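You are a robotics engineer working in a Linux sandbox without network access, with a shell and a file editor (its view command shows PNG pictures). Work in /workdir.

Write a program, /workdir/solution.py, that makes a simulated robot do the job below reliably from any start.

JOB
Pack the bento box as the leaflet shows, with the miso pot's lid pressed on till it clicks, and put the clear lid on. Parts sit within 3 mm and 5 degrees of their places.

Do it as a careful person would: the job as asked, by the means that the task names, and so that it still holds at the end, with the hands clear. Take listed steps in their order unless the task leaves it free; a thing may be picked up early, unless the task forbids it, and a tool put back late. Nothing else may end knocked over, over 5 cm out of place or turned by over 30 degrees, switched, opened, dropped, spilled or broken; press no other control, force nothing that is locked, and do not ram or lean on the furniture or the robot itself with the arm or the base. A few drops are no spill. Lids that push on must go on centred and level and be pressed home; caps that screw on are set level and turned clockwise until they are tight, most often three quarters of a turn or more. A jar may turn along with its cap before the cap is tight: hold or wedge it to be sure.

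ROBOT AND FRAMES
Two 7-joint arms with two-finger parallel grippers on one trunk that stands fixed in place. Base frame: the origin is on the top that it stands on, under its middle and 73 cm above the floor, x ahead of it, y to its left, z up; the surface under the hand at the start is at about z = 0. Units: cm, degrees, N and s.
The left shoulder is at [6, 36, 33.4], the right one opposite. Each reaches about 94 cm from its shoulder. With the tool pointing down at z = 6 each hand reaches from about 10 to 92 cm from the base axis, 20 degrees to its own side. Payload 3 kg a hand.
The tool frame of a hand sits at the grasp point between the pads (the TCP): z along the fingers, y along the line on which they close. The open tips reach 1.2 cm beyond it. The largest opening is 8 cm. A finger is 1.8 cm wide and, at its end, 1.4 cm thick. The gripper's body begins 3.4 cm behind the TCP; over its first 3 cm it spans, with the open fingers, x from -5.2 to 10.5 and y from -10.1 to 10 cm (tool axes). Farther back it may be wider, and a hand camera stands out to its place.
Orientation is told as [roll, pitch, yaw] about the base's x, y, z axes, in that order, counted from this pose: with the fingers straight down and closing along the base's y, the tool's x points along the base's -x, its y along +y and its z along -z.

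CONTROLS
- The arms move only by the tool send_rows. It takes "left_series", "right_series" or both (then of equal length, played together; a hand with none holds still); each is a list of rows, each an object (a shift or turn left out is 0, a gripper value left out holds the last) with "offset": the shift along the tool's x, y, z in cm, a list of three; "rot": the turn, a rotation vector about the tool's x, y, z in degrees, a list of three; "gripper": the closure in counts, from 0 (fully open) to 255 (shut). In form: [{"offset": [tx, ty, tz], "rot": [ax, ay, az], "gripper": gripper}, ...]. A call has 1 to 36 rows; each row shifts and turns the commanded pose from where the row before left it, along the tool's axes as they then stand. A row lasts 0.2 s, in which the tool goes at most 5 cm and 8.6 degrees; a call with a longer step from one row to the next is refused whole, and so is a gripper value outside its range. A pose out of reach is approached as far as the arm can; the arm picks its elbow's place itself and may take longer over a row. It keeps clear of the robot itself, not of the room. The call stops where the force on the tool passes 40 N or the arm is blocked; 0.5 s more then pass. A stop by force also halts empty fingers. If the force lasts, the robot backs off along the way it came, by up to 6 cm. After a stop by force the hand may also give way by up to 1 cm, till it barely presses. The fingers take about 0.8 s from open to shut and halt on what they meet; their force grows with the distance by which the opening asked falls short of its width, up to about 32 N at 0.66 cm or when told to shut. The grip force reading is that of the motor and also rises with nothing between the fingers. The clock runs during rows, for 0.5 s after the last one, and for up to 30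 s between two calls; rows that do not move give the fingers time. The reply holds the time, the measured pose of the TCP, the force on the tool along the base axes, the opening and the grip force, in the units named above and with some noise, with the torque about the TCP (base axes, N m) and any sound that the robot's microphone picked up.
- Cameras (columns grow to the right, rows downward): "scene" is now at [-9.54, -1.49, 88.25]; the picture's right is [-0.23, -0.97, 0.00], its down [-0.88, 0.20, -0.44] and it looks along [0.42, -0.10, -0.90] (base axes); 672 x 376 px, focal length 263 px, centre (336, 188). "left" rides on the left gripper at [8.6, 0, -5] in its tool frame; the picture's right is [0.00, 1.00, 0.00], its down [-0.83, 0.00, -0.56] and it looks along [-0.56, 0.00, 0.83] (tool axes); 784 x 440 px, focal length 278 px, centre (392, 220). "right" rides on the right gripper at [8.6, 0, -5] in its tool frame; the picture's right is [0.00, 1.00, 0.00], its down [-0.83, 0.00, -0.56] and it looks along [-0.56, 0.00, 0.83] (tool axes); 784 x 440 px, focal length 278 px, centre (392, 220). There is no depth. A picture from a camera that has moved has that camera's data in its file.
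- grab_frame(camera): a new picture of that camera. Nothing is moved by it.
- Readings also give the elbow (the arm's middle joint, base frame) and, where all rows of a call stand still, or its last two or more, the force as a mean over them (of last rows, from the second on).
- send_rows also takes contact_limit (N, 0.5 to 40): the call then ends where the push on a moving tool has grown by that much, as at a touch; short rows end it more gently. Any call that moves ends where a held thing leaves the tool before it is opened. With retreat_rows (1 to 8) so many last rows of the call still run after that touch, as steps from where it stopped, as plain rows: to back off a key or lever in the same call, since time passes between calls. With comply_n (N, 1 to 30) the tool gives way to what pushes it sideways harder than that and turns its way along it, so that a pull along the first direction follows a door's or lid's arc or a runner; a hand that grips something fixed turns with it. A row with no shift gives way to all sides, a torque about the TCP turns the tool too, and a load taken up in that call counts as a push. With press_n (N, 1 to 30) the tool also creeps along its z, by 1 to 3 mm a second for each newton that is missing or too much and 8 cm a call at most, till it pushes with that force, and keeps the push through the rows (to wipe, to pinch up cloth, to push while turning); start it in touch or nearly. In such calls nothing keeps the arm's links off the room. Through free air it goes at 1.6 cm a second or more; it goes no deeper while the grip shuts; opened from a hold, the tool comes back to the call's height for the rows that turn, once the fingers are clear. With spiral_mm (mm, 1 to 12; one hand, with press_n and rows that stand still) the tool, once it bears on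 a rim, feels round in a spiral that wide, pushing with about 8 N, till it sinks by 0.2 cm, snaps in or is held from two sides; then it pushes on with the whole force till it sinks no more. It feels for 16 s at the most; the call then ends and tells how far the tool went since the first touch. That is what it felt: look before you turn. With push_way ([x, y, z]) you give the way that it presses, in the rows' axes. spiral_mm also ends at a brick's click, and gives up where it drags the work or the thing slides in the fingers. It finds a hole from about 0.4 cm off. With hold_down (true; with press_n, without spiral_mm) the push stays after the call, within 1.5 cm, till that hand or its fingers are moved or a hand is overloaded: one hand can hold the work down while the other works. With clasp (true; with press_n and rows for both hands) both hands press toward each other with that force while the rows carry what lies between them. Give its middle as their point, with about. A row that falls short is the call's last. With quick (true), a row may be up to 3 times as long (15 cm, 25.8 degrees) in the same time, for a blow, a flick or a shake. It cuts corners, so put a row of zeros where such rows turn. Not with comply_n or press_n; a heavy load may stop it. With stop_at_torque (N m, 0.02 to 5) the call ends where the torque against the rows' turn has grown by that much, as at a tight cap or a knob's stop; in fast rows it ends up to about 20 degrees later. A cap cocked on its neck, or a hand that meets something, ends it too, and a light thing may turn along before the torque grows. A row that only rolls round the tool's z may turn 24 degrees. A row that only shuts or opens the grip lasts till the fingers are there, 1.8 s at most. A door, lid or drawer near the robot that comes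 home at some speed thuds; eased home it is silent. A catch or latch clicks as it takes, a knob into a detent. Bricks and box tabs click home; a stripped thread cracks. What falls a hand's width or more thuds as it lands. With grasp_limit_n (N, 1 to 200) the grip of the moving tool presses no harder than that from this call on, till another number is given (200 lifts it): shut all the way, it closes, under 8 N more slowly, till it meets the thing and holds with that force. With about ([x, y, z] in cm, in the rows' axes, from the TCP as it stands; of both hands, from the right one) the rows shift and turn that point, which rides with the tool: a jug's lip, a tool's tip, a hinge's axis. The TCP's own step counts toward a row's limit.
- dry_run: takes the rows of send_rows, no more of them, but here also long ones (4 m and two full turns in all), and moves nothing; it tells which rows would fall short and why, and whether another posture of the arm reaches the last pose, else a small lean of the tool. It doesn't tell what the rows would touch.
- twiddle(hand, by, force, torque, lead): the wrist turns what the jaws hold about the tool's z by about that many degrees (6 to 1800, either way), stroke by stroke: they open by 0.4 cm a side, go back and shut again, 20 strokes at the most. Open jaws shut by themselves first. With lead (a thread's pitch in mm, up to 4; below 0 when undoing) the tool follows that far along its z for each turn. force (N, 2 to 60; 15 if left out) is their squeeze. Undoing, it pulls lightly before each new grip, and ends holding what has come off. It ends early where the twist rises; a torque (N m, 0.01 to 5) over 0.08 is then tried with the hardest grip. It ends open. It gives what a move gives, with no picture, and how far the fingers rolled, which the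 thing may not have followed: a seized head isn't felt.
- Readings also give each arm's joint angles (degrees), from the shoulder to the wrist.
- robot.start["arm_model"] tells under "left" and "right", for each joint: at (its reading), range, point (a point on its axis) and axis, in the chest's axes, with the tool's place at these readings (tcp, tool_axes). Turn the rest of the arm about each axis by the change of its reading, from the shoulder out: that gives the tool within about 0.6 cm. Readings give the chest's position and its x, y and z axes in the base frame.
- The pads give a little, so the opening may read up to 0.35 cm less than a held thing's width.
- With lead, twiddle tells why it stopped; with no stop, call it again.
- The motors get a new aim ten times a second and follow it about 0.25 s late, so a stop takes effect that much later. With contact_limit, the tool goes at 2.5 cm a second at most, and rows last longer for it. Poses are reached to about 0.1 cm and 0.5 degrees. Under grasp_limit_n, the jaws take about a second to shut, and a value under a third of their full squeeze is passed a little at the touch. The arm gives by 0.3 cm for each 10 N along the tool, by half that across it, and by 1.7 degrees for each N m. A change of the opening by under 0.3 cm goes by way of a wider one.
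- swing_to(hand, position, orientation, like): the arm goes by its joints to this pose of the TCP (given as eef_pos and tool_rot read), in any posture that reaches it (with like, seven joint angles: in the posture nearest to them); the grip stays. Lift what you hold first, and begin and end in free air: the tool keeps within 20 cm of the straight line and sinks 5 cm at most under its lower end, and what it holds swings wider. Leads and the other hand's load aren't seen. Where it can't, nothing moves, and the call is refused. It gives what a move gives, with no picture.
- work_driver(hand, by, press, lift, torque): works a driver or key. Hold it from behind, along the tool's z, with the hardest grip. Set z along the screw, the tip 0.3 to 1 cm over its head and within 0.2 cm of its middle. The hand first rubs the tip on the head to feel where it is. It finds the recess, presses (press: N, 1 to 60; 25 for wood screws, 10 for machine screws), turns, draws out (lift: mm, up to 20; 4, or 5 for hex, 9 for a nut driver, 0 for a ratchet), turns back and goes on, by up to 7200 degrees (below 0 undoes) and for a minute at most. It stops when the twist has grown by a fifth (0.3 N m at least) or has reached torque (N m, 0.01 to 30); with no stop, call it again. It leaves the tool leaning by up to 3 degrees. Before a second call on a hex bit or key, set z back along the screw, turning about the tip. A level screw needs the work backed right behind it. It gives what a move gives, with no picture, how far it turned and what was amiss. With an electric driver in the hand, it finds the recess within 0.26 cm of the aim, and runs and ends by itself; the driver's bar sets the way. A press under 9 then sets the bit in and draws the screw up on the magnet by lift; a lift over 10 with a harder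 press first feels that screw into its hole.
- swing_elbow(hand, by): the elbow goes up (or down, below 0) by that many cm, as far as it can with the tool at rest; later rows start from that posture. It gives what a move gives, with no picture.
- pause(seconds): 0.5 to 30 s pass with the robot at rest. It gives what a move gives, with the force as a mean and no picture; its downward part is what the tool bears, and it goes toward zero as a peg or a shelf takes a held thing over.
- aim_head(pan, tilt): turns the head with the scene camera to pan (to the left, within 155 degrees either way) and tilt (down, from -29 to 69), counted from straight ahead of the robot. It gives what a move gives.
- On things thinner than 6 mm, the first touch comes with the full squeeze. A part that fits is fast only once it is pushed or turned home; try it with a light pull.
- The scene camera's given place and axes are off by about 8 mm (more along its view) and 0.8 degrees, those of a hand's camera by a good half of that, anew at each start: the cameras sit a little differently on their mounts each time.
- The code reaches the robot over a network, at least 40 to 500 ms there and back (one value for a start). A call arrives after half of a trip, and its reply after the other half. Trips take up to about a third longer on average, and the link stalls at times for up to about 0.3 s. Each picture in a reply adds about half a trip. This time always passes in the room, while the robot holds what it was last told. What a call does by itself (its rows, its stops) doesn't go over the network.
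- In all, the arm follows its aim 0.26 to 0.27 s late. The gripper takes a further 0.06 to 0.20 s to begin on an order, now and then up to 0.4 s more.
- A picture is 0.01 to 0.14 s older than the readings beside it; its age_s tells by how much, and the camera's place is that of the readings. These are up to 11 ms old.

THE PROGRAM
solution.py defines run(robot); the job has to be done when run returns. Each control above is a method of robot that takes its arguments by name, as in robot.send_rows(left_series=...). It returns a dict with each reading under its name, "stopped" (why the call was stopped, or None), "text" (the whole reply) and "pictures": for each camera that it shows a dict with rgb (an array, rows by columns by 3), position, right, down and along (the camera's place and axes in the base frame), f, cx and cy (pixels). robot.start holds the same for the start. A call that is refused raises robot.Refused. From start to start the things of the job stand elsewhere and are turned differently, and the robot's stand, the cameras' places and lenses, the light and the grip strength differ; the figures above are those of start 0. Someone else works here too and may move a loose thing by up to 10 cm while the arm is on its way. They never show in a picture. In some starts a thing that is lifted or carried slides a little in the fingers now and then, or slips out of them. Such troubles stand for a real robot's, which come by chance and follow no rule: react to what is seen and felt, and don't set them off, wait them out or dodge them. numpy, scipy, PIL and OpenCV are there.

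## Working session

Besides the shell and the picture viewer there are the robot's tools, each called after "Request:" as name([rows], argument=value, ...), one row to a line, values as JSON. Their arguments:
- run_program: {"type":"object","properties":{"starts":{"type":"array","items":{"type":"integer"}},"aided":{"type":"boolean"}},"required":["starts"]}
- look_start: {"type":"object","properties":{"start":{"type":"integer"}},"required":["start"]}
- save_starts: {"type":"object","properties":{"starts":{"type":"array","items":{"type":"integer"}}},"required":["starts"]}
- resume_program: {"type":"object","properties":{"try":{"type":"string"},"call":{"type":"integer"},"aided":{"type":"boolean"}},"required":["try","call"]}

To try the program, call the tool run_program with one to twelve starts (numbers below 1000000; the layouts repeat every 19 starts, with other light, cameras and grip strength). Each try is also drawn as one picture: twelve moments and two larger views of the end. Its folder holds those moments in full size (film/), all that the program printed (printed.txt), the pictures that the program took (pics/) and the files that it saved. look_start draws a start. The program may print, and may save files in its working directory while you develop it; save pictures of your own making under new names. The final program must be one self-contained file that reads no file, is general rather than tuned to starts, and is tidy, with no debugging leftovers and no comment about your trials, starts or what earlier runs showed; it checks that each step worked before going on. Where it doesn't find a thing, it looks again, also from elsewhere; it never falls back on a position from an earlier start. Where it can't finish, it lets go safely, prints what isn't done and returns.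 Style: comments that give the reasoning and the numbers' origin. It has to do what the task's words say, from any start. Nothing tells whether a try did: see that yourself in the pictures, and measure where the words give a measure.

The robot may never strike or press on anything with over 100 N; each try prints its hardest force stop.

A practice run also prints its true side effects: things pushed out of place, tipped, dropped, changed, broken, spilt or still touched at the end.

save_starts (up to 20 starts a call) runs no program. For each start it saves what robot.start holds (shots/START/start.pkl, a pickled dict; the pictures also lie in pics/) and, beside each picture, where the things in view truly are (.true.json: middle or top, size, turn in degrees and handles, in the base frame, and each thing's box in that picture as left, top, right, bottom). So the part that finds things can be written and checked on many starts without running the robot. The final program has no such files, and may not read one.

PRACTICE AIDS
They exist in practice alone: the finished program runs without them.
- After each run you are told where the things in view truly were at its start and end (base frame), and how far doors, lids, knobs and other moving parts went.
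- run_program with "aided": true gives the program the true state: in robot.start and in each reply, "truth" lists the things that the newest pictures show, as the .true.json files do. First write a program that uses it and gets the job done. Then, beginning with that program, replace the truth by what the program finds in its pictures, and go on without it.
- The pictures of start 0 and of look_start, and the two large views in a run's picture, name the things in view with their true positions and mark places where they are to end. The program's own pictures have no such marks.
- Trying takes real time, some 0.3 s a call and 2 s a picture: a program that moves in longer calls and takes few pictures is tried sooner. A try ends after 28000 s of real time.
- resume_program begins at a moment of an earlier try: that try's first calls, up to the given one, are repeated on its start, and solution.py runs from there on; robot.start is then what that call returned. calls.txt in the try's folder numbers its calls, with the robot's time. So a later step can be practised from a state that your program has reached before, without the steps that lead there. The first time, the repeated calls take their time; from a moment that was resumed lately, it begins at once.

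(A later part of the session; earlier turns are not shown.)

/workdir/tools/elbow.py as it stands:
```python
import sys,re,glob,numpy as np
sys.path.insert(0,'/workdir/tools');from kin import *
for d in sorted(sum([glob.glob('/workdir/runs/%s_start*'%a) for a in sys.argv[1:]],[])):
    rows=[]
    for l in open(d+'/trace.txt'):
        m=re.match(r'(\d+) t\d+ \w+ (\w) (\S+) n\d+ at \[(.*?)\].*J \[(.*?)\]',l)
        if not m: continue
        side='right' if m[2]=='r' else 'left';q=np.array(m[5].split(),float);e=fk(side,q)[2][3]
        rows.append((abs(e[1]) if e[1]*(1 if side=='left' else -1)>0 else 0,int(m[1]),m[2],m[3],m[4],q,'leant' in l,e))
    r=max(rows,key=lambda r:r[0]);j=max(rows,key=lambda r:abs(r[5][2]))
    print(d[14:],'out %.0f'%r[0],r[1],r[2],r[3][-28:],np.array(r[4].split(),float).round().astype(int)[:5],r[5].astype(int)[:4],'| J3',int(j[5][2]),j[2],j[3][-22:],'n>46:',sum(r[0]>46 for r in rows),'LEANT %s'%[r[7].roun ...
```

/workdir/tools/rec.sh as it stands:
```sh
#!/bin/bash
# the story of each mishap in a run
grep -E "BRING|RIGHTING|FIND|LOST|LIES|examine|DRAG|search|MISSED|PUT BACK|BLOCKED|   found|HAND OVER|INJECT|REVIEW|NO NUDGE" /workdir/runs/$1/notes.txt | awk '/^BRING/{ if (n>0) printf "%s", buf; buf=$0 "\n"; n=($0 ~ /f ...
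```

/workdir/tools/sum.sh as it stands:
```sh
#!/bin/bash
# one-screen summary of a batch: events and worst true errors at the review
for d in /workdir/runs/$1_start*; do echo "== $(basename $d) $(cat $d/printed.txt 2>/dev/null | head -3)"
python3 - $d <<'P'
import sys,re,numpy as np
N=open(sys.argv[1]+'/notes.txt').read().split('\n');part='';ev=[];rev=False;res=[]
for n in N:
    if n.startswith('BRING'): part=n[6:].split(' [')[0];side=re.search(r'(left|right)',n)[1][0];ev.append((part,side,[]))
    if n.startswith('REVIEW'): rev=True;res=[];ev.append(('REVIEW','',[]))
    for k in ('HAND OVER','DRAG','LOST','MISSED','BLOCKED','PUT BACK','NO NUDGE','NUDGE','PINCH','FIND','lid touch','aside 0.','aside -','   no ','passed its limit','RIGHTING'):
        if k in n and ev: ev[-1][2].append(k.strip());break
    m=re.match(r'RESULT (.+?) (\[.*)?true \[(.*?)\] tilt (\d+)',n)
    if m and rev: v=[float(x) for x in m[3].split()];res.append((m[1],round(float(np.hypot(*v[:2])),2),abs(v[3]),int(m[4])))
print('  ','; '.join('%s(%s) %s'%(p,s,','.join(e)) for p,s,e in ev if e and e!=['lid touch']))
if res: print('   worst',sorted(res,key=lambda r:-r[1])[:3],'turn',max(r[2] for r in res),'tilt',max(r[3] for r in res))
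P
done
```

Request:
run_program(starts=[29,21,32,19,20,22,23,24,25,26], aided=true)

```text
start 29: the program ran to its end; ended at 1056 s after 659 calls; force stops 0; side effects: none; picture: runs/044_start29/film.png
truly, at the start (base frame, cm): bento box middle [29.0, 5.7, 2.4], turned -82.0 degrees; long divider middle [45.5, -22.6, 2.9], turned -84.0 degrees; short divider middle [42.0, -23.0, 2.9], turned -84.0 degrees; rice roll middle [35.6, 42.3, 2.3], turned -84.0 degrees; rice roll middle [36.2, 35.8, 2.3], turned -84.0 degrees; rice roll middle [36.9, 29.3, 2.3], turned -84.0 degrees; omelette slice middle [28.1, 34.9, 2.0], turned -84.0 degrees; omelette slice middle [28.8, 28.5, 2.0], turned -84.0 degrees; sushi roll middle [20.8, 34.2, 2.1], turned -84.0 degrees; sushi roll middle [21.5, 27.7, 2.1], turned -84.0 degrees; meatball middle [27.4, 41.6, 2.2], turned -84.0 degrees; green side cup middle [46.4, 19.3, 1.0], turned -107.0 degrees; orange side cup middle [46.2, 10.1, 1.0], turned -85.0 degrees; miso pot middle [44.3, 2.8, 1.3], turned -92.0 degrees; bento lid middle [23.2, -26.7, 1.7], turned -96.0 degrees; pot lid middle [46.8, -3.1, 0.6], turned 120.0 degrees
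truly, at the end (base frame, cm): bento box middle [28.5, 5.1, 2.4], turned -80.0 degrees; long divider middle [28.4, 5.1, 2.4], turned -80.0 degrees; short divider middle [28.5, 5.1, 2.4], turned -170.0 degrees; rice roll middle [32.5, 8.2, 2.0], turned -80.0 degrees; rice roll middle [31.9, 11.7, 2.0], turned -79.0 degrees; rice roll middle [31.3, 15.3, 2.0], turned -80.0 degrees; omelette slice middle [23.5, 8.0, 1.7], turned -80.0 degrees; omelette slice middle [22.7, 12.5, 1.7], turned -80.0 degrees; sushi roll middle [25.1, -1.5, 1.8], turned -81.0 degrees; sushi roll middle [24.5, 2.0, 1.8], turned -80.0 degrees; cherry tomato middle [33.4, 2.7, 2.2], turned -89.0 degrees; meatball middle [34.4, -2.8, 2.2], turned -54.0 degrees; green side cup middle [33.4, 2.7, 1.5], turned -142.0 degrees; orange side cup middle [34.3, -2.7, 1.5], turned -105.0 degrees; miso pot middle [25.6, -5.2, 1.8], turned -97.0 degrees; bento lid middle [28.5, 5.1, 5.5], turned -80.0 degrees

start 21: the program ran to its end; ended at 913 s after 703 calls; force stops 0; side effects: none; picture: runs/044_start21/film.png
truly, at the start (base frame, cm): bento box middle [31.4, -4.9, 2.4], turned -87.0 degrees; long divider middle [46.1, -37.3, 2.9], turned -102.0 degrees; short divider middle [42.6, -36.6, 2.9], turned -102.0 degrees; rice roll middle [31.3, 28.4, 2.3], turned -88.0 degrees; rice roll middle [31.5, 21.9, 2.3], turned -88.0 degrees; rice roll middle [31.7, 15.4, 2.3], turned -88.0 degrees; omelette slice middle [23.3, 21.7, 2.0], turned -88.0 degrees; omelette slice middle [23.5, 15.2, 2.0], turned -88.0 degrees; sushi roll middle [16.0, 21.4, 2.1], turned -88.0 degrees; sushi roll middle [16.2, 14.9, 2.1], turned -88.0 degrees; cherry tomato middle [15.8, 28.1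, 2.1], turned -88.0 degrees; meatball middle [23.1, 28.4, 2.2], turned -88.0 degrees; green side cup middle [48.5, 7.6, 1.0], turned -66.0 degrees; orange side cup middle [49.9, -2.5, 1.0], turned -88.0 degrees; miso pot middle [45.9, -8.7, 1.3], turned -104.0 degrees; bento lid middle [27.7, -34.2, 1.7], turned -90.0 degrees
truly, at the end (base frame, cm): bento box middle [31.2, -5.2, 2.4], turned -87.0 degrees; long divider middle [31.2, -5.2, 2.4], turned -87.0 degrees; short divider middle [31.2, -5.2, 2.4], turned -177.0 degrees; rice roll middle [35.5, -2.7, 2.0], turned -86.0 degrees; rice roll middle [35.4, 1.0, 2.0], turned -86.0 degrees; rice roll middle [35.2, 4.6, 2.0], turned -86.0 degrees; omelette slice middle [26.6, -1.8, 1.7], turned -87.0 degrees; omelette slice middle [26.3, 2.8, 1.7], turned -87.0 degrees; sushi roll middle [27.1, -11.4, 1.8], turned -87.0 degrees; sushi roll middle [27.0, -7.9, 1.8], turned -89.0 degrees; cherry tomato middle [36.0, -8.2, 2.2], turned -85.0 degrees; meatball middle [36.2, -13.8, 2.2], turned -54.0 degrees; green side cup middle [35.9, -8.2, 1.5], turned -3.0 degrees; orange side cup middle [36.2, -13.5, 1.5], turned -3.0 degrees; miso pot middle [27.1, -15.1, 1.8], turned -130.0 degrees; bento lid middle [31.2, -5.2, 5.5], turned -87.0 degrees

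start 32: the program ran to its end; ended at 948 s after 552 calls; force stops 1, the hardest at 40 N; side effects: none; picture: runs/044_start32/film.png
truly, at the start (base frame, cm): bento box middle [25.7, -4.0, 2.4], turned -82.0 degrees; long divider middle [49.1, -33.5, 2.9], turned -90.0 degrees; short divider middle [45.5, -33.5, 2.9], turned -90.0 degrees; rice roll middle [34.1, 32.0, 2.3], turned -99.0 degrees; rice roll middle [33.1, 25.5, 2.3], turned -99.0 degrees; rice roll middle [32.0, 19.1, 2.3], turned -99.0 degrees; omelette slice middle [25.0, 26.8, 2.0], turned -99.0 degrees; omelette slice middle [23.9, 20.4, 2.0], turned -99.0 degrees; sushi roll middle [17.8, 28.0, 2.1], turned -99.0 degrees; sushi roll middle [16.7, 21.5, 2.1], turned -99.0 degrees; cherry tomato middle [18.8, 34.6, 2.1], turned -99.0 degrees; meatball middle [26.0, 33.4, 2.2], turned -99.0 degrees; green side cup middle [46.0, 11.9, 1.0], turned -84.0 degrees; orange side cup middle [48.6, -0.6, 1.0], turned -90.0 degrees; miso pot middle [41.9, -7.7, 1.3], turned -74.0 degrees; bento lid middle [27.1, -35.5, 1.7], turned -120.0 degrees
truly, at the end (base frame, cm): bento box middle [25.2, -4.5, 2.4], turned -81.0 degrees; long divider middle [25.3, -4.4, 2.4], turned -81.0 degrees; short divider middle [25.3, -4.5, 2.4], turned -171.0 degrees; rice roll middle [29.3, -1.5, 2.0], turned -81.0 degrees; rice roll middle [28.8, 2.2, 2.0], turned -81.0 degrees; rice roll middle [28.3, 5.7, 2.0], turned -81.0 degrees; omelette slice middle [20.3, -1.5, 1.7], turned -81.0 degrees; omelette slice middle [19.6, 3.0, 1.7], turned -81.0 degrees; sushi roll middle [21.6, -11.0, 1.8], turned -81.0 degrees; sushi roll middle [21.2, -7.6, 1.8], turned -80.0 degrees; cherry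 tomato middle [30.2, -7.0, 2.2], turned -134.0 degrees; meatball middle [31.0, -12.3, 2.3], turned -136.0 degrees; green side cup middle [30.3, -7.1, 1.5], turned -90.0 degrees; orange side cup middle [31.0, -12.4, 1.5], turned -6.0 degrees; miso pot middle [22.2, -14.7, 1.8], turned -81.0 degrees; bento lid middle [25.3, -4.5, 5.5], turned -81.0 degrees

start 19: the program ran to its end; ended at 769 s after 516 calls; force stops 0; side effects: none; picture: runs/044_start19/film.png
truly, at the start (base frame, cm): bento box middle [30.8, -8.9, 2.4], turned -89.0 degrees; long divider middle [47.5, -44.8, 2.9], turned -118.0 degrees; short divider middle [44.4, -43.1, 2.9], turned -118.0 degrees; rice roll middle [29.2, 25.2, 2.3], turned -84.0 degrees; rice roll middle [29.9, 18.7, 2.3], turned -84.0 degrees; rice roll middle [30.7, 12.2, 2.3], turned -84.0 degrees; omelette slice middle [21.8, 17.8, 2.0], turned -84.0 degrees; omelette slice middle [22.5, 11.3, 2.0], turned -84.0 degrees; sushi roll middle [14.5, 17.0, 2.1], turned -84.0 degrees; sushi roll middle [15.3, 10.5, 2.1], turned -84.0 degrees; cherry tomato middle [13.8, 23.6, 2.1], turned -84.0 degrees; meatball middle [21.0, 24.4, 2.2], turned -84.0 degrees; green side cup middle [41.4, 9.4, 1.0], turned -74.0 degrees; orange side cup middle [44.4, -5.3, 1.0], turned -86.0 degrees; miso pot middle [41.4, -25.3, 1.3], turned -78.0 degrees; bento lid middle [23.9, -36.9, 1.7], turned -93.0 degrees
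truly, at the end (base frame, cm): bento box middle [30.9, -9.4, 2.4], turned -89.0 degrees; long divider middle [30.8, -9.4, 2.4], turned -89.0 degrees; short divider middle [30.8, -9.4, 2.4], turned -179.0 degrees; rice roll middle [35.3, -6.9, 2.0], turned -88.0 degrees; rice roll middle [35.2, -3.3, 2.0], turned -89.0 degrees; rice roll middle [35.2, 0.3, 2.0], turned -89.0 degrees; omelette slice middle [26.3, -5.8, 1.7], turned -88.0 degrees; omelette slice middle [26.2, -1.1, 1.7], turned -89.0 degrees; sushi roll middle [26.6, -15.5, 1.8], turned -89.0 degrees; sushi roll middle [26.6, -11.8, 1.8], turned -89.0 degrees; cherry tomato middle [35.5, -12.4, 2.2], turned -83.0 degrees; meatball middle [35.6, -17.9, 2.3], turned -98.0 degrees; green side cup middle [35.4, -12.5, 1.5], turned -72.0 degrees; orange side cup middle [35.6, -18.0, 1.5], turned -142.0 degrees; miso pot middle [26.6, -19.1, 1.8], turned -78.0 degrees; bento lid middle [30.8, -9.4, 5.5], turned -89.0 degrees

start 20: the program ran to its end; ended at 927 s after 518 calls; force stops 0; side effects: none; picture: runs/044_start20/film.png
truly, at the start (base frame, cm): bento box middle [28.5, -3.8, 2.4], turned -86.0 degrees; long divider middle [48.8, -35.5, 2.9], turned -87.0 degrees; short divider middle [45.2, -35.7, 2.9], turned -87.0 degrees; rice roll middle [33.4, 29.7, 2.3], turned -88.0 degrees; rice roll middle [33.7, 23.2, 2.3], turned -88.0 degrees; rice roll middle [33.9, 16.7, 2.3], turned -88.0 degrees; omelette slice middle [25.5, 22.9, 2.0], turned -88.0 degrees; omelette slice middle [25.7, 16.4, 2.0], turned -88.0 degrees; sushi roll middle [18.2, 22.6, 2.1], turned -88.0 degrees; sushi roll middle [18.4, 16.1, 2.1], turned -88.0 degrees; cherry tomato middle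 [17.9, 29.3, 2.1], turned -88.0 degrees; meatball middle [25.2, 29.6, 2.2], turned -88.0 degrees; green side cup middle [46.0, 10.1, 1.0], turned -107.0 degrees; orange side cup middle [47.3, 0.0, 1.0], turned -81.0 degrees; miso pot middle [46.9, -9.5, 1.3], turned -103.0 degrees; bento lid middle [27.6, -35.9, 1.7], turned -97.0 degrees
truly, at the end (base frame, cm): bento box middle [28.3, -4.1, 2.4], turned -86.0 degrees; long divider middle [28.2, -4.0, 2.4], turned -86.0 degrees; short divider middle [28.2, -4.0, 2.4], turned -176.0 degrees; rice roll middle [32.7, -1.5, 2.0], turned -85.0 degrees; rice roll middle [32.4, 2.2, 2.0], turned -86.0 degrees; rice roll middle [32.0, 5.7, 2.0], turned -86.0 degrees; omelette slice middle [23.6, -0.7, 1.7], turned -86.0 degrees; omelette slice middle [23.3, 3.9, 1.7], turned -86.0 degrees; sushi roll middle [24.2, -10.4, 1.8], turned -86.0 degrees; sushi roll middle [24.0, -6.6, 1.8], turned -87.0 degrees; cherry tomato middle [33.1, -7.1, 2.2], turned -82.0 degrees; meatball middle [33.5, -12.3, 2.2], turned 140.0 degrees; green side cup middle [32.9, -7.0, 1.5], turned -148.0 degrees; orange side cup middle [33.4, -12.4, 1.5], turned -17.0 degrees; miso pot middle [24.5, -14.0, 1.8], turned -159.0 degrees; bento lid middle [28.3, -4.1, 5.5], turned -86.0 degrees

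start 22: the program ran to its end; ended at 745 s after 453 calls; force stops 0; side effects: none; picture: runs/044_start22/film.png
truly, at the start (base frame, cm): bento box middle [30.7, -3.3, 2.4], turned -86.0 degrees; long divider middle [47.6, -39.0, 2.9], turned -93.0 degrees; short divider middle [44.0, -38.9, 2.9], turned -93.0 degrees; rice roll middle [40.5, 29.1, 2.3], turned -103.0 degrees; rice roll middle [39.0, 22.7, 2.3], turned -103.0 degrees; rice roll middle [37.6, 16.4, 2.3], turned -103.0 degrees; omelette slice middle [31.0, 24.6, 2.0], turned -103.0 degrees; omelette slice middle [29.6, 18.3, 2.0], turned -103.0 degrees; sushi roll middle [23.9, 26.2, 2.1], turned -103.0 degrees; sushi roll middle [22.5, 19.9, 2.1], turned -103.0 degrees; cherry tomato middle [25.5, 32.8, 2.1], turned -103.0 degrees; meatball middle [32.6, 31.1, 2.2], turned -103.0 degrees; green side cup middle [45.7, 7.0, 1.0], turned -93.0 degrees; orange side cup middle [45.1, -0.6, 1.0], turned -87.0 degrees; miso pot middle [47.7, -8.2, 1.3], turned -91.0 degrees; bento lid middle [26.8, -31.9, 1.7], turned -90.0 degrees
truly, at the end (base frame, cm): bento box middle [30.6, -3.9, 2.4], turned -85.0 degrees; long divider middle [30.6, -3.8, 2.4], turned -85.0 degrees; short divider middle [30.6, -3.8, 2.4], turned -175.0 degrees; rice roll middle [34.9, -1.0, 2.0], turned -85.0 degrees; rice roll middle [34.6, 2.4, 2.0], turned -85.0 degrees; rice roll middle [34.3, 6.2, 2.0], turned -85.0 degrees; omelette slice middle [25.9, -0.5, 1.7], turned -86.0 degrees; omelette slice middle [25.5, 4.2, 1.7], turned -86.0 degrees; sushi roll middle [26.6, -10.1, 1.8], turned -85.0 degrees; sushi roll middle [26.4, -6.4, 1.8], turned -85.0 degrees; cherry tomato middle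 [35.4, -6.6, 2.2], turned -143.0 degrees; meatball middle [35.8, -12.2, 2.3], turned -98.0 degrees; green side cup middle [35.3, -6.7, 1.5], turned -28.0 degrees; orange side cup middle [35.7, -12.2, 1.5], turned -22.0 degrees; miso pot middle [27.0, -13.8, 1.8], turned -11.0 degrees; bento lid middle [30.6, -3.9, 5.5], turned -85.0 degrees

start 23: the program ran to its end; ended at 871 s after 615 calls; force stops 0; side effects: none; picture: runs/044_start23/film.png
truly, at the start (base frame, cm): bento box middle [31.0, -4.3, 2.4], turned -93.0 degrees; long divider middle [50.0, -36.4, 2.9], turned -85.0 degrees; short divider middle [46.4, -36.7, 2.9], turned -85.0 degrees; rice roll middle [40.7, 28.6, 2.3], turned -115.0 degrees; rice roll middle [37.9, 22.7, 2.3], turned -115.0 degrees; rice roll middle [35.2, 16.8, 2.3], turned -115.0 degrees; omelette slice middle [30.5, 26.1, 2.0], turned -115.0 degrees; omelette slice middle [27.8, 20.3, 2.0], turned -115.0 degrees; sushi roll middle [23.9, 29.2, 2.1], turned -115.0 degrees; sushi roll middle [21.1, 23.3, 2.1], turned -115.0 degrees; cherry tomato middle [26.7, 35.3, 2.1], turned -115.0 degrees; meatball middle [33.3, 32.2, 2.2], turned -115.0 degrees; green side cup middle [47.4, 5.9, 1.0], turned -79.0 degrees; orange side cup middle [48.4, -1.1, 1.0], turned -88.0 degrees; miso pot middle [44.6, -7.3, 1.3], turned -86.0 degrees; bento lid middle [29.3, -34.6, 1.7], turned -85.0 degrees
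truly, at the end (base frame, cm): bento box middle [30.4, -4.6, 2.4], turned -93.0 degrees; long divider middle [30.4, -4.6, 2.4], turned -93.0 degrees; short divider middle [30.4, -4.6, 2.4], turned -3.0 degrees; rice roll middle [35.1, -2.4, 2.0], turned -93.0 degrees; rice roll middle [35.2, 1.2, 2.0], turned -93.0 degrees; rice roll middle [35.4, 4.7, 2.0], turned -93.0 degrees; omelette slice middle [26.2, -0.7, 1.7], turned -93.0 degrees; omelette slice middle [26.5, 4.0, 1.7], turned -93.0 degrees; sushi roll middle [25.6, -10.4, 1.8], turned -92.0 degrees; sushi roll middle [25.9, -6.7, 1.8], turned -94.0 degrees; cherry tomato middle [34.7, -8.2, 2.2], turned -73.0 degrees; meatball middle [34.4, -13.5, 2.3], turned -118.0 degrees; green side cup middle [34.7, -8.2, 1.5], turned -42.0 degrees; orange side cup middle [34.4, -13.6, 1.5], turned -32.0 degrees; miso pot middle [25.4, -13.9, 1.8], turned -60.0 degrees; bento lid middle [30.3, -4.6, 5.5], turned -93.0 degrees

start 24: the program ran to its end; ended at 1165 s after 765 calls; force stops 0; side effects: none; picture: runs/044_start24/film.png
truly, at the start (base frame, cm): bento box middle [26.1, -3.8, 2.4], turned -98.0 degrees; long divider middle [51.3, -34.8, 2.9], turned -81.0 degrees; short divider middle [47.7, -35.4, 2.9], turned -81.0 degrees; rice roll middle [33.4, 32.9, 2.3], turned -83.0 degrees; rice roll middle [34.1, 26.5, 2.3], turned -83.0 degrees; rice roll middle [34.9, 20.0, 2.3], turned -83.0 degrees; omelette slice middle [26.0, 25.5, 2.0], turned -83.0 degrees; omelette slice middle [26.8, 19.0, 2.0], turned -83.0 degrees; sushi roll middle [18.7, 24.6, 2.1], turned -83.0 degrees; sushi roll middle [19.5, 18.1, 2.1], turned -83.0 degrees; cherry tomato middle [17.9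, 31.3, 2.1], turned -83.0 degrees; meatball middle [25.2, 32.1, 2.2], turned -83.0 degrees; green side cup middle [43.9, 8.4, 1.0], turned -115.0 degrees; orange side cup middle [41.9, -1.2, 1.0], turned -98.0 degrees; miso pot middle [43.3, -7.1, 1.3], turned -82.0 degrees; bento lid middle [26.5, -35.1, 1.7], turned -78.0 degrees
truly, at the end (base frame, cm): bento box middle [25.2, -3.9, 2.4], turned -98.0 degrees; long divider middle [25.2, -3.9, 2.4], turned -98.0 degrees; short divider middle [25.2, -3.9, 2.4], turned -8.0 degrees; rice roll middle [30.0, -2.3, 2.0], turned -97.0 degrees; rice roll middle [30.5, 1.4, 2.0], turned -98.0 degrees; rice roll middle [31.1, 4.9, 2.0], turned -97.0 degrees; omelette slice middle [21.3, 0.3, 1.7], turned -98.0 degrees; omelette slice middle [22.0, 4.9, 1.7], turned -98.0 degrees; sushi roll middle [20.5, -5.7, 1.8], turned -97.0 degrees; sushi roll middle [20.0, -9.2, 1.8], turned -100.0 degrees; cherry tomato middle [29.1, -7.8, 2.2], turned -89.0 degrees; meatball middle [28.3, -13.0, 2.2], turned -143.0 degrees; green side cup middle [29.2, -7.8, 1.5], turned -63.0 degrees; orange side cup middle [28.6, -13.1, 1.5], turned -91.0 degrees; miso pot middle [19.4, -13.0, 1.8], turned -42.0 degrees; bento lid middle [25.3, -4.0, 5.5], turned -98.0 degrees

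start 25: the program ran to its end; ended at 888 s after 603 calls; force stops 0; side effects: none; picture: runs/044_start25/film.png
truly, at the start (base frame, cm): bento box middle [30.4, -2.0, 2.4], turned -86.0 degrees; long divider middle [54.0, -33.3, 2.9], turned -121.0 degrees; short divider middle [50.9, -31.5, 2.9], turned -121.0 degrees; rice roll middle [38.4, 34.1, 2.3], turned -76.0 degrees; rice roll middle [40.0, 27.8, 2.3], turned -76.0 degrees; rice roll middle [41.6, 21.5, 2.3], turned -76.0 degrees; omelette slice middle [32.1, 25.8, 2.0], turned -76.0 degrees; omelette slice middle [33.7, 19.5, 2.0], turned -76.0 degrees; sushi roll middle [25.0, 24.0, 2.1], turned -76.0 degrees; sushi roll middle [26.6, 17.7, 2.1], turned -76.0 degrees; cherry tomato middle [23.3, 30.4, 2.1], turned -76.0 degrees; meatball middle [30.4, 32.3, 2.2], turned -76.0 degrees; green side cup middle [45.3, 8.2, 1.0], turned -96.0 degrees; orange side cup middle [46.7, -2.8, 1.0], turned -92.0 degrees; miso pot middle [46.9, -8.8, 1.3], turned -77.0 degrees; bento lid middle [27.1, -31.8, 1.7], turned -111.0 degrees
truly, at the end (base frame, cm): bento box middle [30.0, -2.3, 2.4], turned -86.0 degrees; long divider middle [30.0, -2.3, 2.4], turned -86.0 degrees; short divider middle [30.0, -2.3, 2.4], turned -176.0 degrees; rice roll middle [34.4, 0.4, 2.0], turned -85.0 degrees; rice roll middle [34.1, 3.8, 2.0], turned -86.0 degrees; rice roll middle [33.8, 7.6, 2.0], turned -86.0 degrees; omelette slice middle [25.1, 5.6, 1.7], turned -86.0 degrees; omelette slice middle [25.3, 1.0, 1.7], turned -86.0 degrees; sushi roll middle [26.0, -8.6, 1.8], turned -87.0 degrees; sushi roll middle [25.7, -5.1, 1.8], turned -87.0 degrees; cherry tomato middle [34.9,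 -5.2, 2.2], turned -117.0 degrees; meatball middle [35.2, -10.7, 2.2], turned -49.0 degrees; green side cup middle [34.7, -5.3, 1.5], turned -32.0 degrees; orange side cup middle [35.2, -10.7, 1.5], turned -8.0 degrees; miso pot middle [26.2, -12.3, 1.8], turned 18.0 degrees; bento lid middle [30.0, -2.3, 5.5], turned -86.0 degrees

start 26: the program ran to its end; ended at 736 s after 981 calls; force stops 0; side effects: none; picture: runs/044_start26/film.png
truly, at the start (base frame, cm): bento box middle [29.1, -3.8, 2.4], turned -94.0 degrees; long divider middle [42.9, -36.2, 2.9], turned -60.0 degrees; short divider middle [39.8, -38.0, 2.9], turned -60.0 degrees; rice roll middle [43.1, 32.8, 2.3], turned -76.0 degrees; rice roll middle [44.6, 26.5, 2.3], turned -76.0 degrees; rice roll middle [46.2, 20.2, 2.3], turned -76.0 degrees; omelette slice middle [36.7, 24.6, 2.0], turned -76.0 degrees; omelette slice middle [38.2, 18.3, 2.0], turned -76.0 degrees; sushi roll middle [29.6, 22.9, 2.1], turned -76.0 degrees; sushi roll middle [31.1, 16.6, 2.1], turned -76.0 degrees; cherry tomato middle [28.0, 29.4, 2.1], turned -76.0 degrees; meatball middle [35.1, 31.1, 2.2], turned -76.0 degrees; green side cup middle [44.1, 6.0, 1.0], turned -101.0 degrees; orange side cup middle [50.1, -7.4, 1.0], turned -90.0 degrees; miso pot middle [42.4, -7.2, 1.3], turned -103.0 degrees; bento lid middle [23.1, -33.0, 1.7], turned -90.0 degrees
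truly, at the end (base frame, cm): bento box middle [29.3, -3.7, 2.4], turned -94.0 degrees; long divider middle [29.3, -3.7, 2.4], turned -94.0 degrees; short divider middle [29.3, -3.7, 2.4], turned -4.0 degrees; rice roll middle [33.9, -1.7, 2.0], turned -94.0 degrees; rice roll middle [34.2, 2.0, 2.0], turned -94.0 degrees; rice roll middle [34.4, 5.5, 2.0], turned -93.0 degrees; omelette slice middle [25.1, 0.3, 1.7], turned -94.0 degrees; omelette slice middle [25.4, 4.8, 1.7], turned -94.0 degrees; sushi roll middle [24.4, -9.4, 1.8], turned -95.0 degrees; sushi roll middle [24.6, -5.7, 1.8], turned -96.0 degrees; cherry tomato middle [33.4, -7.3, 2.2], turned -79.0 degrees; meatball middle [33.1, -12.7, 2.3], turned -81.0 degrees; green side cup middle [33.4, -7.3, 1.5], turned -135.0 degrees; orange side cup middle [33.1, -12.7, 1.5], turned -20.0 degrees; bento lid middle [19.4, -37.8, 1.7], turned -88.0 degrees; pot lid middle [24.2, -13.0, 3.1], turned 88.0 degrees
Stopped: the bento lid could not be packed. Not done: bento lid.
```

```bash
cd /workdir; tools/sum.sh 044; python3 tools/elbow.py 044; grep -l leant runs/044*/trace.txt; tools/rec.sh 044_start26 | head -60
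```

```text
== 044_start19 
   meatball(r) NUDGE; cherry tomato(r) RIGHTING; sushi roll(r) RIGHTING
   worst [('cherry tomato', 0.19, 0.0, 0), ('sushi roll', 0.13, 0.48, 0), ('orange side cup', 0.13, 0.0, 0)] turn 0.57 tilt 0
== 044_start20 
   omelette slice(r) LOST,FIND; cherry tomato(r) RIGHTING; sushi roll(r) NUDGE
   worst [('meatball', 0.15, 0.0, 96), ('rice roll', 0.13, 0.23, 0), ('green side cup', 0.13, 0.0, 0)] turn 1.08 tilt 96
== 044_start21 
   meatball(r) PINCH,PINCH,PINCH,PINCH,NUDGE,NUDGE; cherry tomato(r) RIGHTING; sushi roll(r) NUDGE,no; sushi roll(r) no,no,no,no,RIGHTING; REVIEW() PINCH,PINCH,PINCH,NUDGE; REVIEW() PINCH
   worst [('meatball', 0.16, 0.0, 26), ('orange side cup', 0.16, 0.0, 0), ('rice roll', 0.15, 0.97, 0)] turn 2.03 tilt 26
== 044_start22 
   sushi roll(r) NUDGE; pot lid(r) lid touch,NUDGE
   worst [('sushi roll', 0.27, 0.37, 0), ('cherry tomato', 0.23, 0.0, 0), ('sushi roll', 0.18, 0.36, 0)] turn 0.64 tilt 0
== 044_start23 
   rice roll(r) LOST,FIND; omelette slice(r) LOST,FIND; meatball(r) NUDGE; sushi roll(r) RIGHTING; sushi roll(r) NUDGE; sushi roll(r) RIGHTING; sushi roll(r) NUDGE; REVIEW() NUDGE
   worst [('omelette slice', 0.16, 0.41, 0), ('sushi roll', 0.14, 1.46, 0), ('rice roll', 0.13, 0.57, 0)] turn 1.46 tilt 0
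== 044_start24 
   rice roll(r) NUDGE; meatball(r) LOST,FIND; REVIEW() PINCH,PINCH,PINCH,PINCH,NUDGE; cherry tomato(r) RIGHTING; sushi roll(r) LOST,FIND,no,no,RIGHTING,MISSED,FIND,RIGHTING,FIND; REVIEW() PINCH
   worst [('meatball', 0.3, 0.0, 26), ('rice roll', 0.16, 0.84, 0), ('omelette slice', 0.14, 0.12, 0)] turn 2.02 tilt 180
== 044_start25 
   meatball(r) PINCH,PINCH,PINCH,PINCH,NUDGE; sushi roll(r) NUDGE; REVIEW() PINCH,PINCH,PINCH
   worst [('rice roll', 0.13, 0.21, 0), ('omelette slice', 0.11, 0.24, 0), ('cherry tomato', 0.1, 0.0, 0)] turn 1.22 tilt 26
== 044_start26 Stopped: the bento lid could not be packed. Not done: bento lid.
   sushi roll(r) NUDGE; bento lid(l) no,no,no,no,no,no,no,no,no,no,no,no,no,no,no,no,no,no,no,no; bento lid(l) no,no,no,no,no,no,no,no,no,no,no,no,no,no,no,no,no,no,no,no; bento lid(l) no,no,no,no,no,no,no,no,no,no,no,no,no,no,no,no,no,no,no,no; bento lid(l) no,no,no,no,no,no,no,no,no,no,no,no,no,no,no,no,no,no,no,no; bento lid(l) no,no,no,no,no,no,no,no,no,no,no,no,no,no,no,no,no,no,no,no; bento lid(l) no,no,no,no,no,no,no,no,no,no,no,no,no,no,no,no,no,no,no,no; bento lid(l) no,no,no,no,no,no,no,no,no,no,no,no,no,no,no,no,no,no,no,no; bento lid(l) no,no,no,no,no,no,no,no,no,no,no,no,no,no,no,no,no,no,no,no; bento lid(l) no,no,no,no,no,no,no,no,no,no,no,no,no,no,no,no,no,no,no,no; bento lid(l) no,no,no,no,no,no,no,no,no,no,no,no,no,no,no,no,no,no,no,no; bento lid(l) no,no,no,no,no,no,no,no,no,no,no,no,no,no,no,no,no,no,no,no; bento lid(l) no,no,no,no,no,no,no,no,no,no,no,no,no,no,no,no,no,no,no,no; bento lid(l) no,no,no,no,no,no,no,no,no,no,no,no,no,no,no,no,no,no,no,no; bento lid(l) no,no,no,no,no,no,no,no,no,no,no,no,no,no,no,no,no,no,no,no; bento lid(l) no,no,no,no,no,no,no,no,no,no,no,no,no,no,no,no,no,no,no,no; bento lid(l) no,no,no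,no,no,no,no,no,no,no,no,no,no,no,no,no,no,no,no,no; bento lid(l) no,no,no,no,no,no,no,no,no,no,no,no,no,no,no,no,no,no,no,no; bento lid(l) no,no,no,no,no,no,no,no,no,no,no,no,no,no,no,no,no,no,no,no; bento lid(l) no,no,no,no,no,no,no,no,no,no,no,no,no,no,no,no,no,no,no,no; bento lid(l) no,no,no,no,no,no,no,no,no,no,no,no,no,no,no,no,no,no,no,no; bento lid(l) no,no,no,no,no,no,no,no,no,no,no,no,no,no,no,no,no,no,no,no; bento lid(l) no,no,no,no,no,no,no,no,no,no,no,no,no,no,no,no,no,no,no,no; bento lid(l) no,no,no,no,no,no,no,no,no,no,no,no,no,no,no,no,no,no,no,no; bento lid(l) no,no,no,no,no,no,no,no,no,no,no,no,no,no,no,no,no,no,no,no; bento lid(l) no,no,no,no,no,no,no,no,no,no,no,no,no,no,no,no,no,no,no,no; bento lid(l) no,no,no,no,no,no,no,no,no,no,no,no,no,no,no,no,no,no,no,no; bento lid(l) no,no,no,no,no,no,no,no,no,no,no,no,no,no,no,no,no,no,no,no; bento lid(l) no,no,no,no,no,no,no,no,no,no,no,no,no,no,no,no,no,no,no,no
   worst [('cherry tomato', 0.17, 0.0, 0), ('green side cup', 0.17, 0.0, 0), ('sushi roll', 0.12, 2.29, 0)] turn 2.29 tilt 0
== 044_start29 
   rice roll(l) LOST,FIND; rice roll(r) LOST,FIND; omelette slice(r) LOST,FIND; meatball(r) RIGHTING; cherry tomato(r) no,RIGHTING; cherry tomato(r) MISSED,FIND; sushi roll(r) RIGHTING; sushi roll(r) RIGHTING
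   worst [('rice roll', 0.12, 0.5, 0), ('omelette slice', 0.11, 0.45, 0), ('cherry tomato', 0.09, 0.0, 0)] turn 1.5 tilt 26
== 044_start32 
   short divider(r) passed its limit; cherry tomato(r) RIGHTING; sushi roll(r) RIGHTING; pot lid(l) lid touch,NUDGE; REVIEW() NUDGE
   worst [('sushi roll', 0.18, 1.5, 0), ('omelette slice', 0.14, 0.5, 0), ('rice roll', 0.14, 0.5, 0)] turn 1.5 tilt 0
044_start19 out 41 41 r take/close_on/shut [ 48 -45   4  62   0] [-18  18   5 150] | J3 64 l brate/look_from/travel n>46: 0 
044_start20 out 36 390 r use/park/swing [ 50 -37  58   0   0] [ -1 -18  -1 102] | J3 84 r _from/lift_elbow/swing n>46: 0 
044_start21 out 37 54 r see_divider/look_from/travel [ 46 -38  17 -12  14] [ 22  -2 -26 146] | J3 64 l brate/look_from/travel n>46: 0 
044_start22 out 57 320 r travel/lift_elbow/swing [ 27 -10  16  94   0] [-57  74  98 160] | J3 98 r ravel/lift_elbow/swing n>46: 6 
044_start23 out 36 89 r advance/lift_elbow/swing [ 28  -2  22 177   0] [ 57 -15   0 154] | J3 63 l brate/look_from/travel n>46: 0 
044_start24 out 38 37 r take/close_on/feel_to [ 51 -35   4  99   0] [ -9  21   8 145] | J3 92 r _from/lift_elbow/swing n>46: 0 
044_start25 out 36 387 r advance/lift_elbow/swing [26 -2 22 93  0] [ 58 -15   1 154] | J3 68 l wn_on/look_from/travel n>46: 0 
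044_start26 out 38 148 l take/close_on/feel_to [ 43  33   4 -76   0] [-15  16  14 158] | J3 66 l wn_on/look_from/travel n>46: 0 
044_start29 out 41 657 l ook_down_on/look_from/travel [  25    5   19 -170   34] [-66  24 134 161] | J3 134 l wn_on/look_from/travel n>46: 0 
044_start32 out 36 334 r use/park/swing [ 50 -37  58   0   0] [  0 -18  -1 101] | J3 74 l wn_on/look_from/travel n>46: 0 
BRING bento lid [ 19.53 -37.77 0. -87.93] left fetch
BRING bento lid [ 19.53 -37.77 0. -87.93] left fetch
BRING bento lid [ 19.53 -37.77 0. -87.93] left fetch
BRING bento lid [ 19.53 -37.77 0. -87.93] left fetch
BRING bento lid [ 19.53 -37.77 0. -87.93] left fetch
BRING bento lid [ 19.53 -37.77 0. -87.93] left fetch
BRING bento lid [ 19.53 -37.77 0. -87.93] left fetch
BRING bento lid [ 19.53 -37.77 0. -87.93] left fetch
BRING bento lid [ 19.53 -37.77 0. -87.93] left fetch
BRING bento lid [ 19.53 -37.77 0. -87.93] left fetch
BRING bento lid [ 19.53 -37.77 0. -87.93] left fetch
BRING bento lid [ 19.53 -37.77 0. -87.93] left fetch
BRING bento lid [ 19.53 -37.77 0. -87.93] left fetch
BRING bento lid [ 19.53 -37.77 0. -87.93] left fetch
BRING bento lid [ 19.53 -37.77 0. -87.93] left fetch
BRING bento lid [ 19.53 -37.77 0. -87.93] left fetch
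BRING bento lid [ 19.53 -37.77 0. -87.93] left fetch
BRING bento lid [ 19.53 -37.77 0. -87.93] left fetch
BRING bento lid [ 19.53 -37.77 0. -87.93] left fetch
BRING bento lid [ 19.53 -37.77 0. -87.93] left fetch
BRING bento lid [ 19.53 -37.77 0. -87.93] left fetch
BRING bento lid [ 19.53 -37.77 0. -87.93] left fetch
BRING bento lid [ 19.53 -37.77 0. -87.93] left fetch
BRING bento lid [ 19.53 -37.77 0. -87.93] left fetch
BRING bento lid [ 19.53 -37.77 0. -87.93] left fetch
BRING bento lid [ 19.53 -37.77 0. -87.93] left fetch
BRING bento lid [ 19.53 -37.77 0. -87.93] left fetch
BRING bento lid [ 19.53 -37.77 0. -87.93] left fetch
```

```bash
cd /workdir; grep -n -B12 -A24 -m1 "   no left" runs/044_start26/notes.txt | cut -c1-200; grep -m3 "dry_run l" runs/044_start26/trace.txt | tail -1; grep "dry_run" runs/044_start26/trace.txt | grep short | head -22 | cut -c1-600
```

```text
338-   [pic 102 call 411 t 627 locate_box]
339-   box [-0.06  0.02  0.   -0.04] 0.87 err [-0.03  0.03  0.    0.23]
340-   [pic 103 call 413 t 628 inspect]
341-   see rice roll [ 33.99  -1.68   0.5  -94.1 ] 1.00 err [ 0.09  0.02 -0.   -0.1 ]
342-   rim [ 0.05 -0.06  0.   -0.07] 0.99
343-RESULT rice roll [0.05 0.02] 0.06 0.3 true [ 0.1  -0.04  0.   -0.23] tilt 0 top 3.5
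344-   [pic 104 call 415 t 630 locate_box]
345-   box [ 0.03 -0.04  0.    0.11] 0.85 err [ 0.01 -0.    0.    0.35]
346-BRING bento lid [ 23.12 -33.08   0.   -90.1 ] left [  23.12  -33.08    3.2  -180.1     0.      0.  ] 8.00 put [  29.31   -3.7     7.   -183.65    0.      0.  ]
347-   [pic 105 call 419 t 637 sight]
348-   see bento lid [ 19.53 -37.77   0.   -87.93] 0.68 err [0.13 0.03 0.   0.07]
349-BRING bento lid [ 19.53 -37.77   0.   -87.93] left fetch
350:   no left [  19.53  -37.77    4.5  -183.65    0.      0.  ] [  19.91  -35.61    4.5  -183.65    0.      0.  ] 7.96
351-   no left [  19.53  -37.77    4.5  -183.65    0.      0.  ] [  19.15  -35.61    4.5  -183.65    0.      0.  ] 7.96
352-   no left [  19.53  -37.77    4.5  -183.65    0.      0.  ] [  18.43  -35.87    4.5  -183.65    0.      0.  ] 7.96
353-   no left [  19.53  -37.77    4.5  -183.65    0.      0.  ] [  20.63  -35.87    4.5  -183.65    0.      0.  ] 7.96
354-   no left [ 19.53 -37.77   4.5  -48.65   0.     0.  ] [ 19.91 -35.61   4.5  -48.65   0.     0.  ] 6.63
355-   no left [ 19.53 -37.77   4.5  -48.65   0.     0.  ] [ 19.15 -35.61   4.5  -48.65   0.     0.  ] 6.63
356-   no left [ 19.53 -37.77   4.5  -48.65   0.     0.  ] [ 18.43 -35.87   4.5  -48.65   0.     0.  ] 6.63
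357-   no left [  19.53  -37.77    4.5  -228.65    0.      0.  ] [  19.91  -35.61    4.5  -228.65    0.      0.  ] 7.14
358-   no left [ 19.53 -37.77   4.5  -48.65   0.     0.  ] [ 20.63 -35.87   4.5  -48.65   0.     0.  ] 6.63
359-   no left [  19.53  -37.77    4.5  -228.65    0.      0.  ] [  19.15  -35.61    4.5  -228.65    0.      0.  ] 7.14
360-   no left [  19.53  -37.77    4.5  -228.65    0.      0.  ] [  18.43  -35.87    4.5  -228.65    0.      0.  ] 7.14
361-   no left [  19.53  -37.77    4.5  -228.65    0.      0.  ] [  20.63  -35.87    4.5  -228.65    0.      0.  ] 7.14
362-   no left [  19.53  -37.77    4.5  -138.65    0.      0.  ] [  19.91  -35.61    4.5  -138.65    0.      0.  ] 6.29
363-   no left [  19.53  -37.77    4.5  -138.65    0.      0.  ] [  19.15  -35.61    4.5  -138.65    0.      0.  ] 6.29
364-   no left [  19.53  -37.77    4.5  -138.65    0.      0.  ] [  18.43  -35.87    4.5  -138.65    0.      0.  ] 6.29
365-   no left [  19.53  -37.77    4.5  -138.65    0.      0.  ] [  20.63  -35.87    4.5  -138.65    0.      0.  ] 6.29
366-   no left [  19.8   -37.3     4.5  -183.65    0.      0.  ] [  20.9   -35.39    4.5  -183.65    0.      0.  ] 8.17
367-   no left [  19.62  -37.23    4.5  -183.65    0.      0.  ] [  20.01  -35.07    4.5  -183.65    0.      0.  ] 7.98
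368-   no left [  19.43  -37.23    4.5  -183.65    0.      0.  ] [  19.05  -35.07    4.5  -183.65    0.      0.  ] 7.79
369-   no left [  19.25  -37.3     4.5  -183.65    0.      0.  ] [  18.15  -35.39    4.5  -183.65    0.      0.  ] 7.62
370-BRING bento lid [ 19.53 -37.77   0.   -87.93] left fetch
371-   no left [  19.53  -37.77    4.5  -183.65    0.      0.  ] [  19.91  -35.61    4.5  -183.65    0.      0.  ] 7.96
372-   no left [  19.53  -37.77    4.5  -183.65    0.      0.  ] [  19.15  -35.61    4.5  -183.65    0.      0.  ] 7.96
373-   no left [  19.53  -37.77    4.5  -183.65    0.      0.  ] [  18.43  -35.87    4.5  -183.65    0.      0.  ] 7.96
374-   no left [  19.53  -37.77    4.5  -183.65    0.      0.  ] [  20.63  -35.87    4.5  -183.65    0.      0.  ] 7.96
351 dry_run left bring/choose/can_follow every row is in reach
420 dry_run left drag/choose/can_follow left hand would fall short: row 12, 13, 14, 17, 18 (row 12: the arm would meet the other arm; short by 3.8 cm and 0.0 degrees; no clear posture reaches the last pose from here; it does with the tool turned by [-20.0, 23.0, 0.0] degrees about the base axes)
421 dry_run left drag/choose/can_follow left hand would fall short: row 12, 13, 14, 17, 18 (row 12: the arm would meet the other arm; short by 3.8 cm and 0.0 degrees; no clear posture reaches the last pose from here)
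422 dry_run left drag/choose/can_follow left hand would fall short: row 12, 13, 14, 17, 18 (row 12: the arm would meet the other arm; short by 3.8 cm and 0.0 degrees; no clear posture reaches the last pose from here)
423 dry_run left drag/choose/can_follow left hand would fall short: row 12, 13, 14, 17, 18 (row 12: the arm would meet the other arm; short by 3.8 cm and 0.0 degrees; no clear posture reaches the last pose from here; it does with the tool turned by [-10.0, 11.0, 0.0] degrees about the base axes)
424 dry_run left drag/choose/can_follow left hand would fall short: row 5, 6, 7, 10, 11 (row 5: the arm would meet the other arm; short by 3.8 cm and 0.0 degrees; no clear posture reaches the last pose from here)
425 dry_run left drag/choose/can_follow left hand would fall short: row 5, 6, 7, 10, 11 (row 5: the arm would meet the other arm; short by 3.8 cm and 0.0 degrees; no clear posture reaches the last pose from here)
426 dry_run left drag/choose/can_follow left hand would fall short: row 5, 6, 7, 10, 11 (row 5: the arm would meet the other arm; short by 3.8 cm and 0.0 degrees; no clear posture reaches the last pose from here)
427 dry_run left drag/choose/can_follow left hand would fall short: row 14, 15, 16, 19, 20 (row 14: the arm would meet the other arm; short by 3.8 cm and 0.0 degrees; no clear posture reaches the last pose from here)
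428 dry_run left drag/choose/can_follow left hand would fall short: row 5, 6, 7, 10, 11 (row 5: the arm would meet the other arm; short by 3.8 cm and 0.0 degrees; no clear posture reaches the last pose from here)
429 dry_run left drag/choose/can_follow left hand would fall short: row 14, 15, 16, 19, 20 (row 14: the arm would meet the other arm; short by 3.8 cm and 0.0 degrees; no clear posture reaches the last pose from here)
430 dry_run left drag/choose/can_follow left hand would fall short: row 14, 15, 16, 19, 20 (row 14: the arm would meet the other arm; short by 3.8 cm and 0.0 degrees; no clear posture reaches the last pose from here)
431 dry_run left drag/choose/can_follow left hand would fall short: row 14, 15, 16, 19, 20 (row 14: the arm would meet the other arm; short by 3.8 cm and 0.0 degrees; no clear posture reaches the last pose from here)
432 dry_run left drag/choose/can_follow left hand would fall short: row 9, 10, 11, 12, 14, 15 (row 9: the arm would meet the robot's body; short by 4.7 cm and 0.0 degrees; no clear posture reaches the last pose from here)
433 dry_run left drag/choose/can_follow left hand would fall short: row 9, 10, 11, 12, 14, 15 (row 9: the arm would meet the robot's body; short by 4.7 cm and 0.0 degrees; no clear posture reaches the last pose from here)
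434 dry_run left drag/choose/can_follow left hand would fall short: row 9, 10, 11, 12, 14, 15 (row 9: the arm would meet the robot's body; short by 4.7 cm and 0.0 degrees; no clear posture reaches the last pose from here)
435 dry_run left drag/choose/can_follow left hand would fall short: row 9, 10, 11, 12, 14, 15 (row 9: the arm would meet the robot's body; short by 4.7 cm and 0.0 degrees; no clear posture reaches the last pose from here; it does with the tool turned by [-20.0, 23.0, 0.0] degrees about the base axes)
436 dry_run left drag/choose/can_follow left hand would fall short: row 12, 13, 14, 17, 18 (row 12: the arm would meet the other arm; short by 3.7 cm and 0.0 degrees; no clear posture reaches the last pose from here; it does with the tool turned by [-10.0, 11.0, 0.0] degrees about the base axes)
437 dry_run left drag/choose/can_follow left hand would fall short: row 12, 13, 14, 17, 18 (row 12: the arm would meet the other arm; short by 3.8 cm and 0.0 degrees; no clear posture reaches the last pose from here; it does with the tool turned by [-20.0, 23.0, 0.0] degrees about the base axes)
438 dry_run left drag/choose/can_follow left hand would fall short: row 12, 13, 14, 17, 18 (row 12: the arm would meet the other arm; short by 3.9 cm and 0.0 degrees; no clear posture reaches the last pose from here)
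439 dry_run left drag/choose/can_follow left hand would fall short: row 12, 13, 14, 17, 18 (row 12: the arm would meet the other arm; short by 3.9 cm and 0.0 degrees; no clear posture reaches the last pose from here)
440 dry_run left drag/choose/can_follow left hand would fall short: row 12, 13, 14, 17, 18 (row 12: the arm would meet the other arm; short by 3.8 cm and 0.0 degrees; no clear posture reaches the last pose from here; it does with the tool turned by [-20.0, 23.0, 0.0] degrees about the base axes)
441 dry_run left drag/choose/can_follow left hand would fall short: row 12, 13, 14, 17, 18 (row 12: the arm would meet the other arm; short by 3.8 cm and 0.0 degrees; no clear posture reaches the last pose from here)
```

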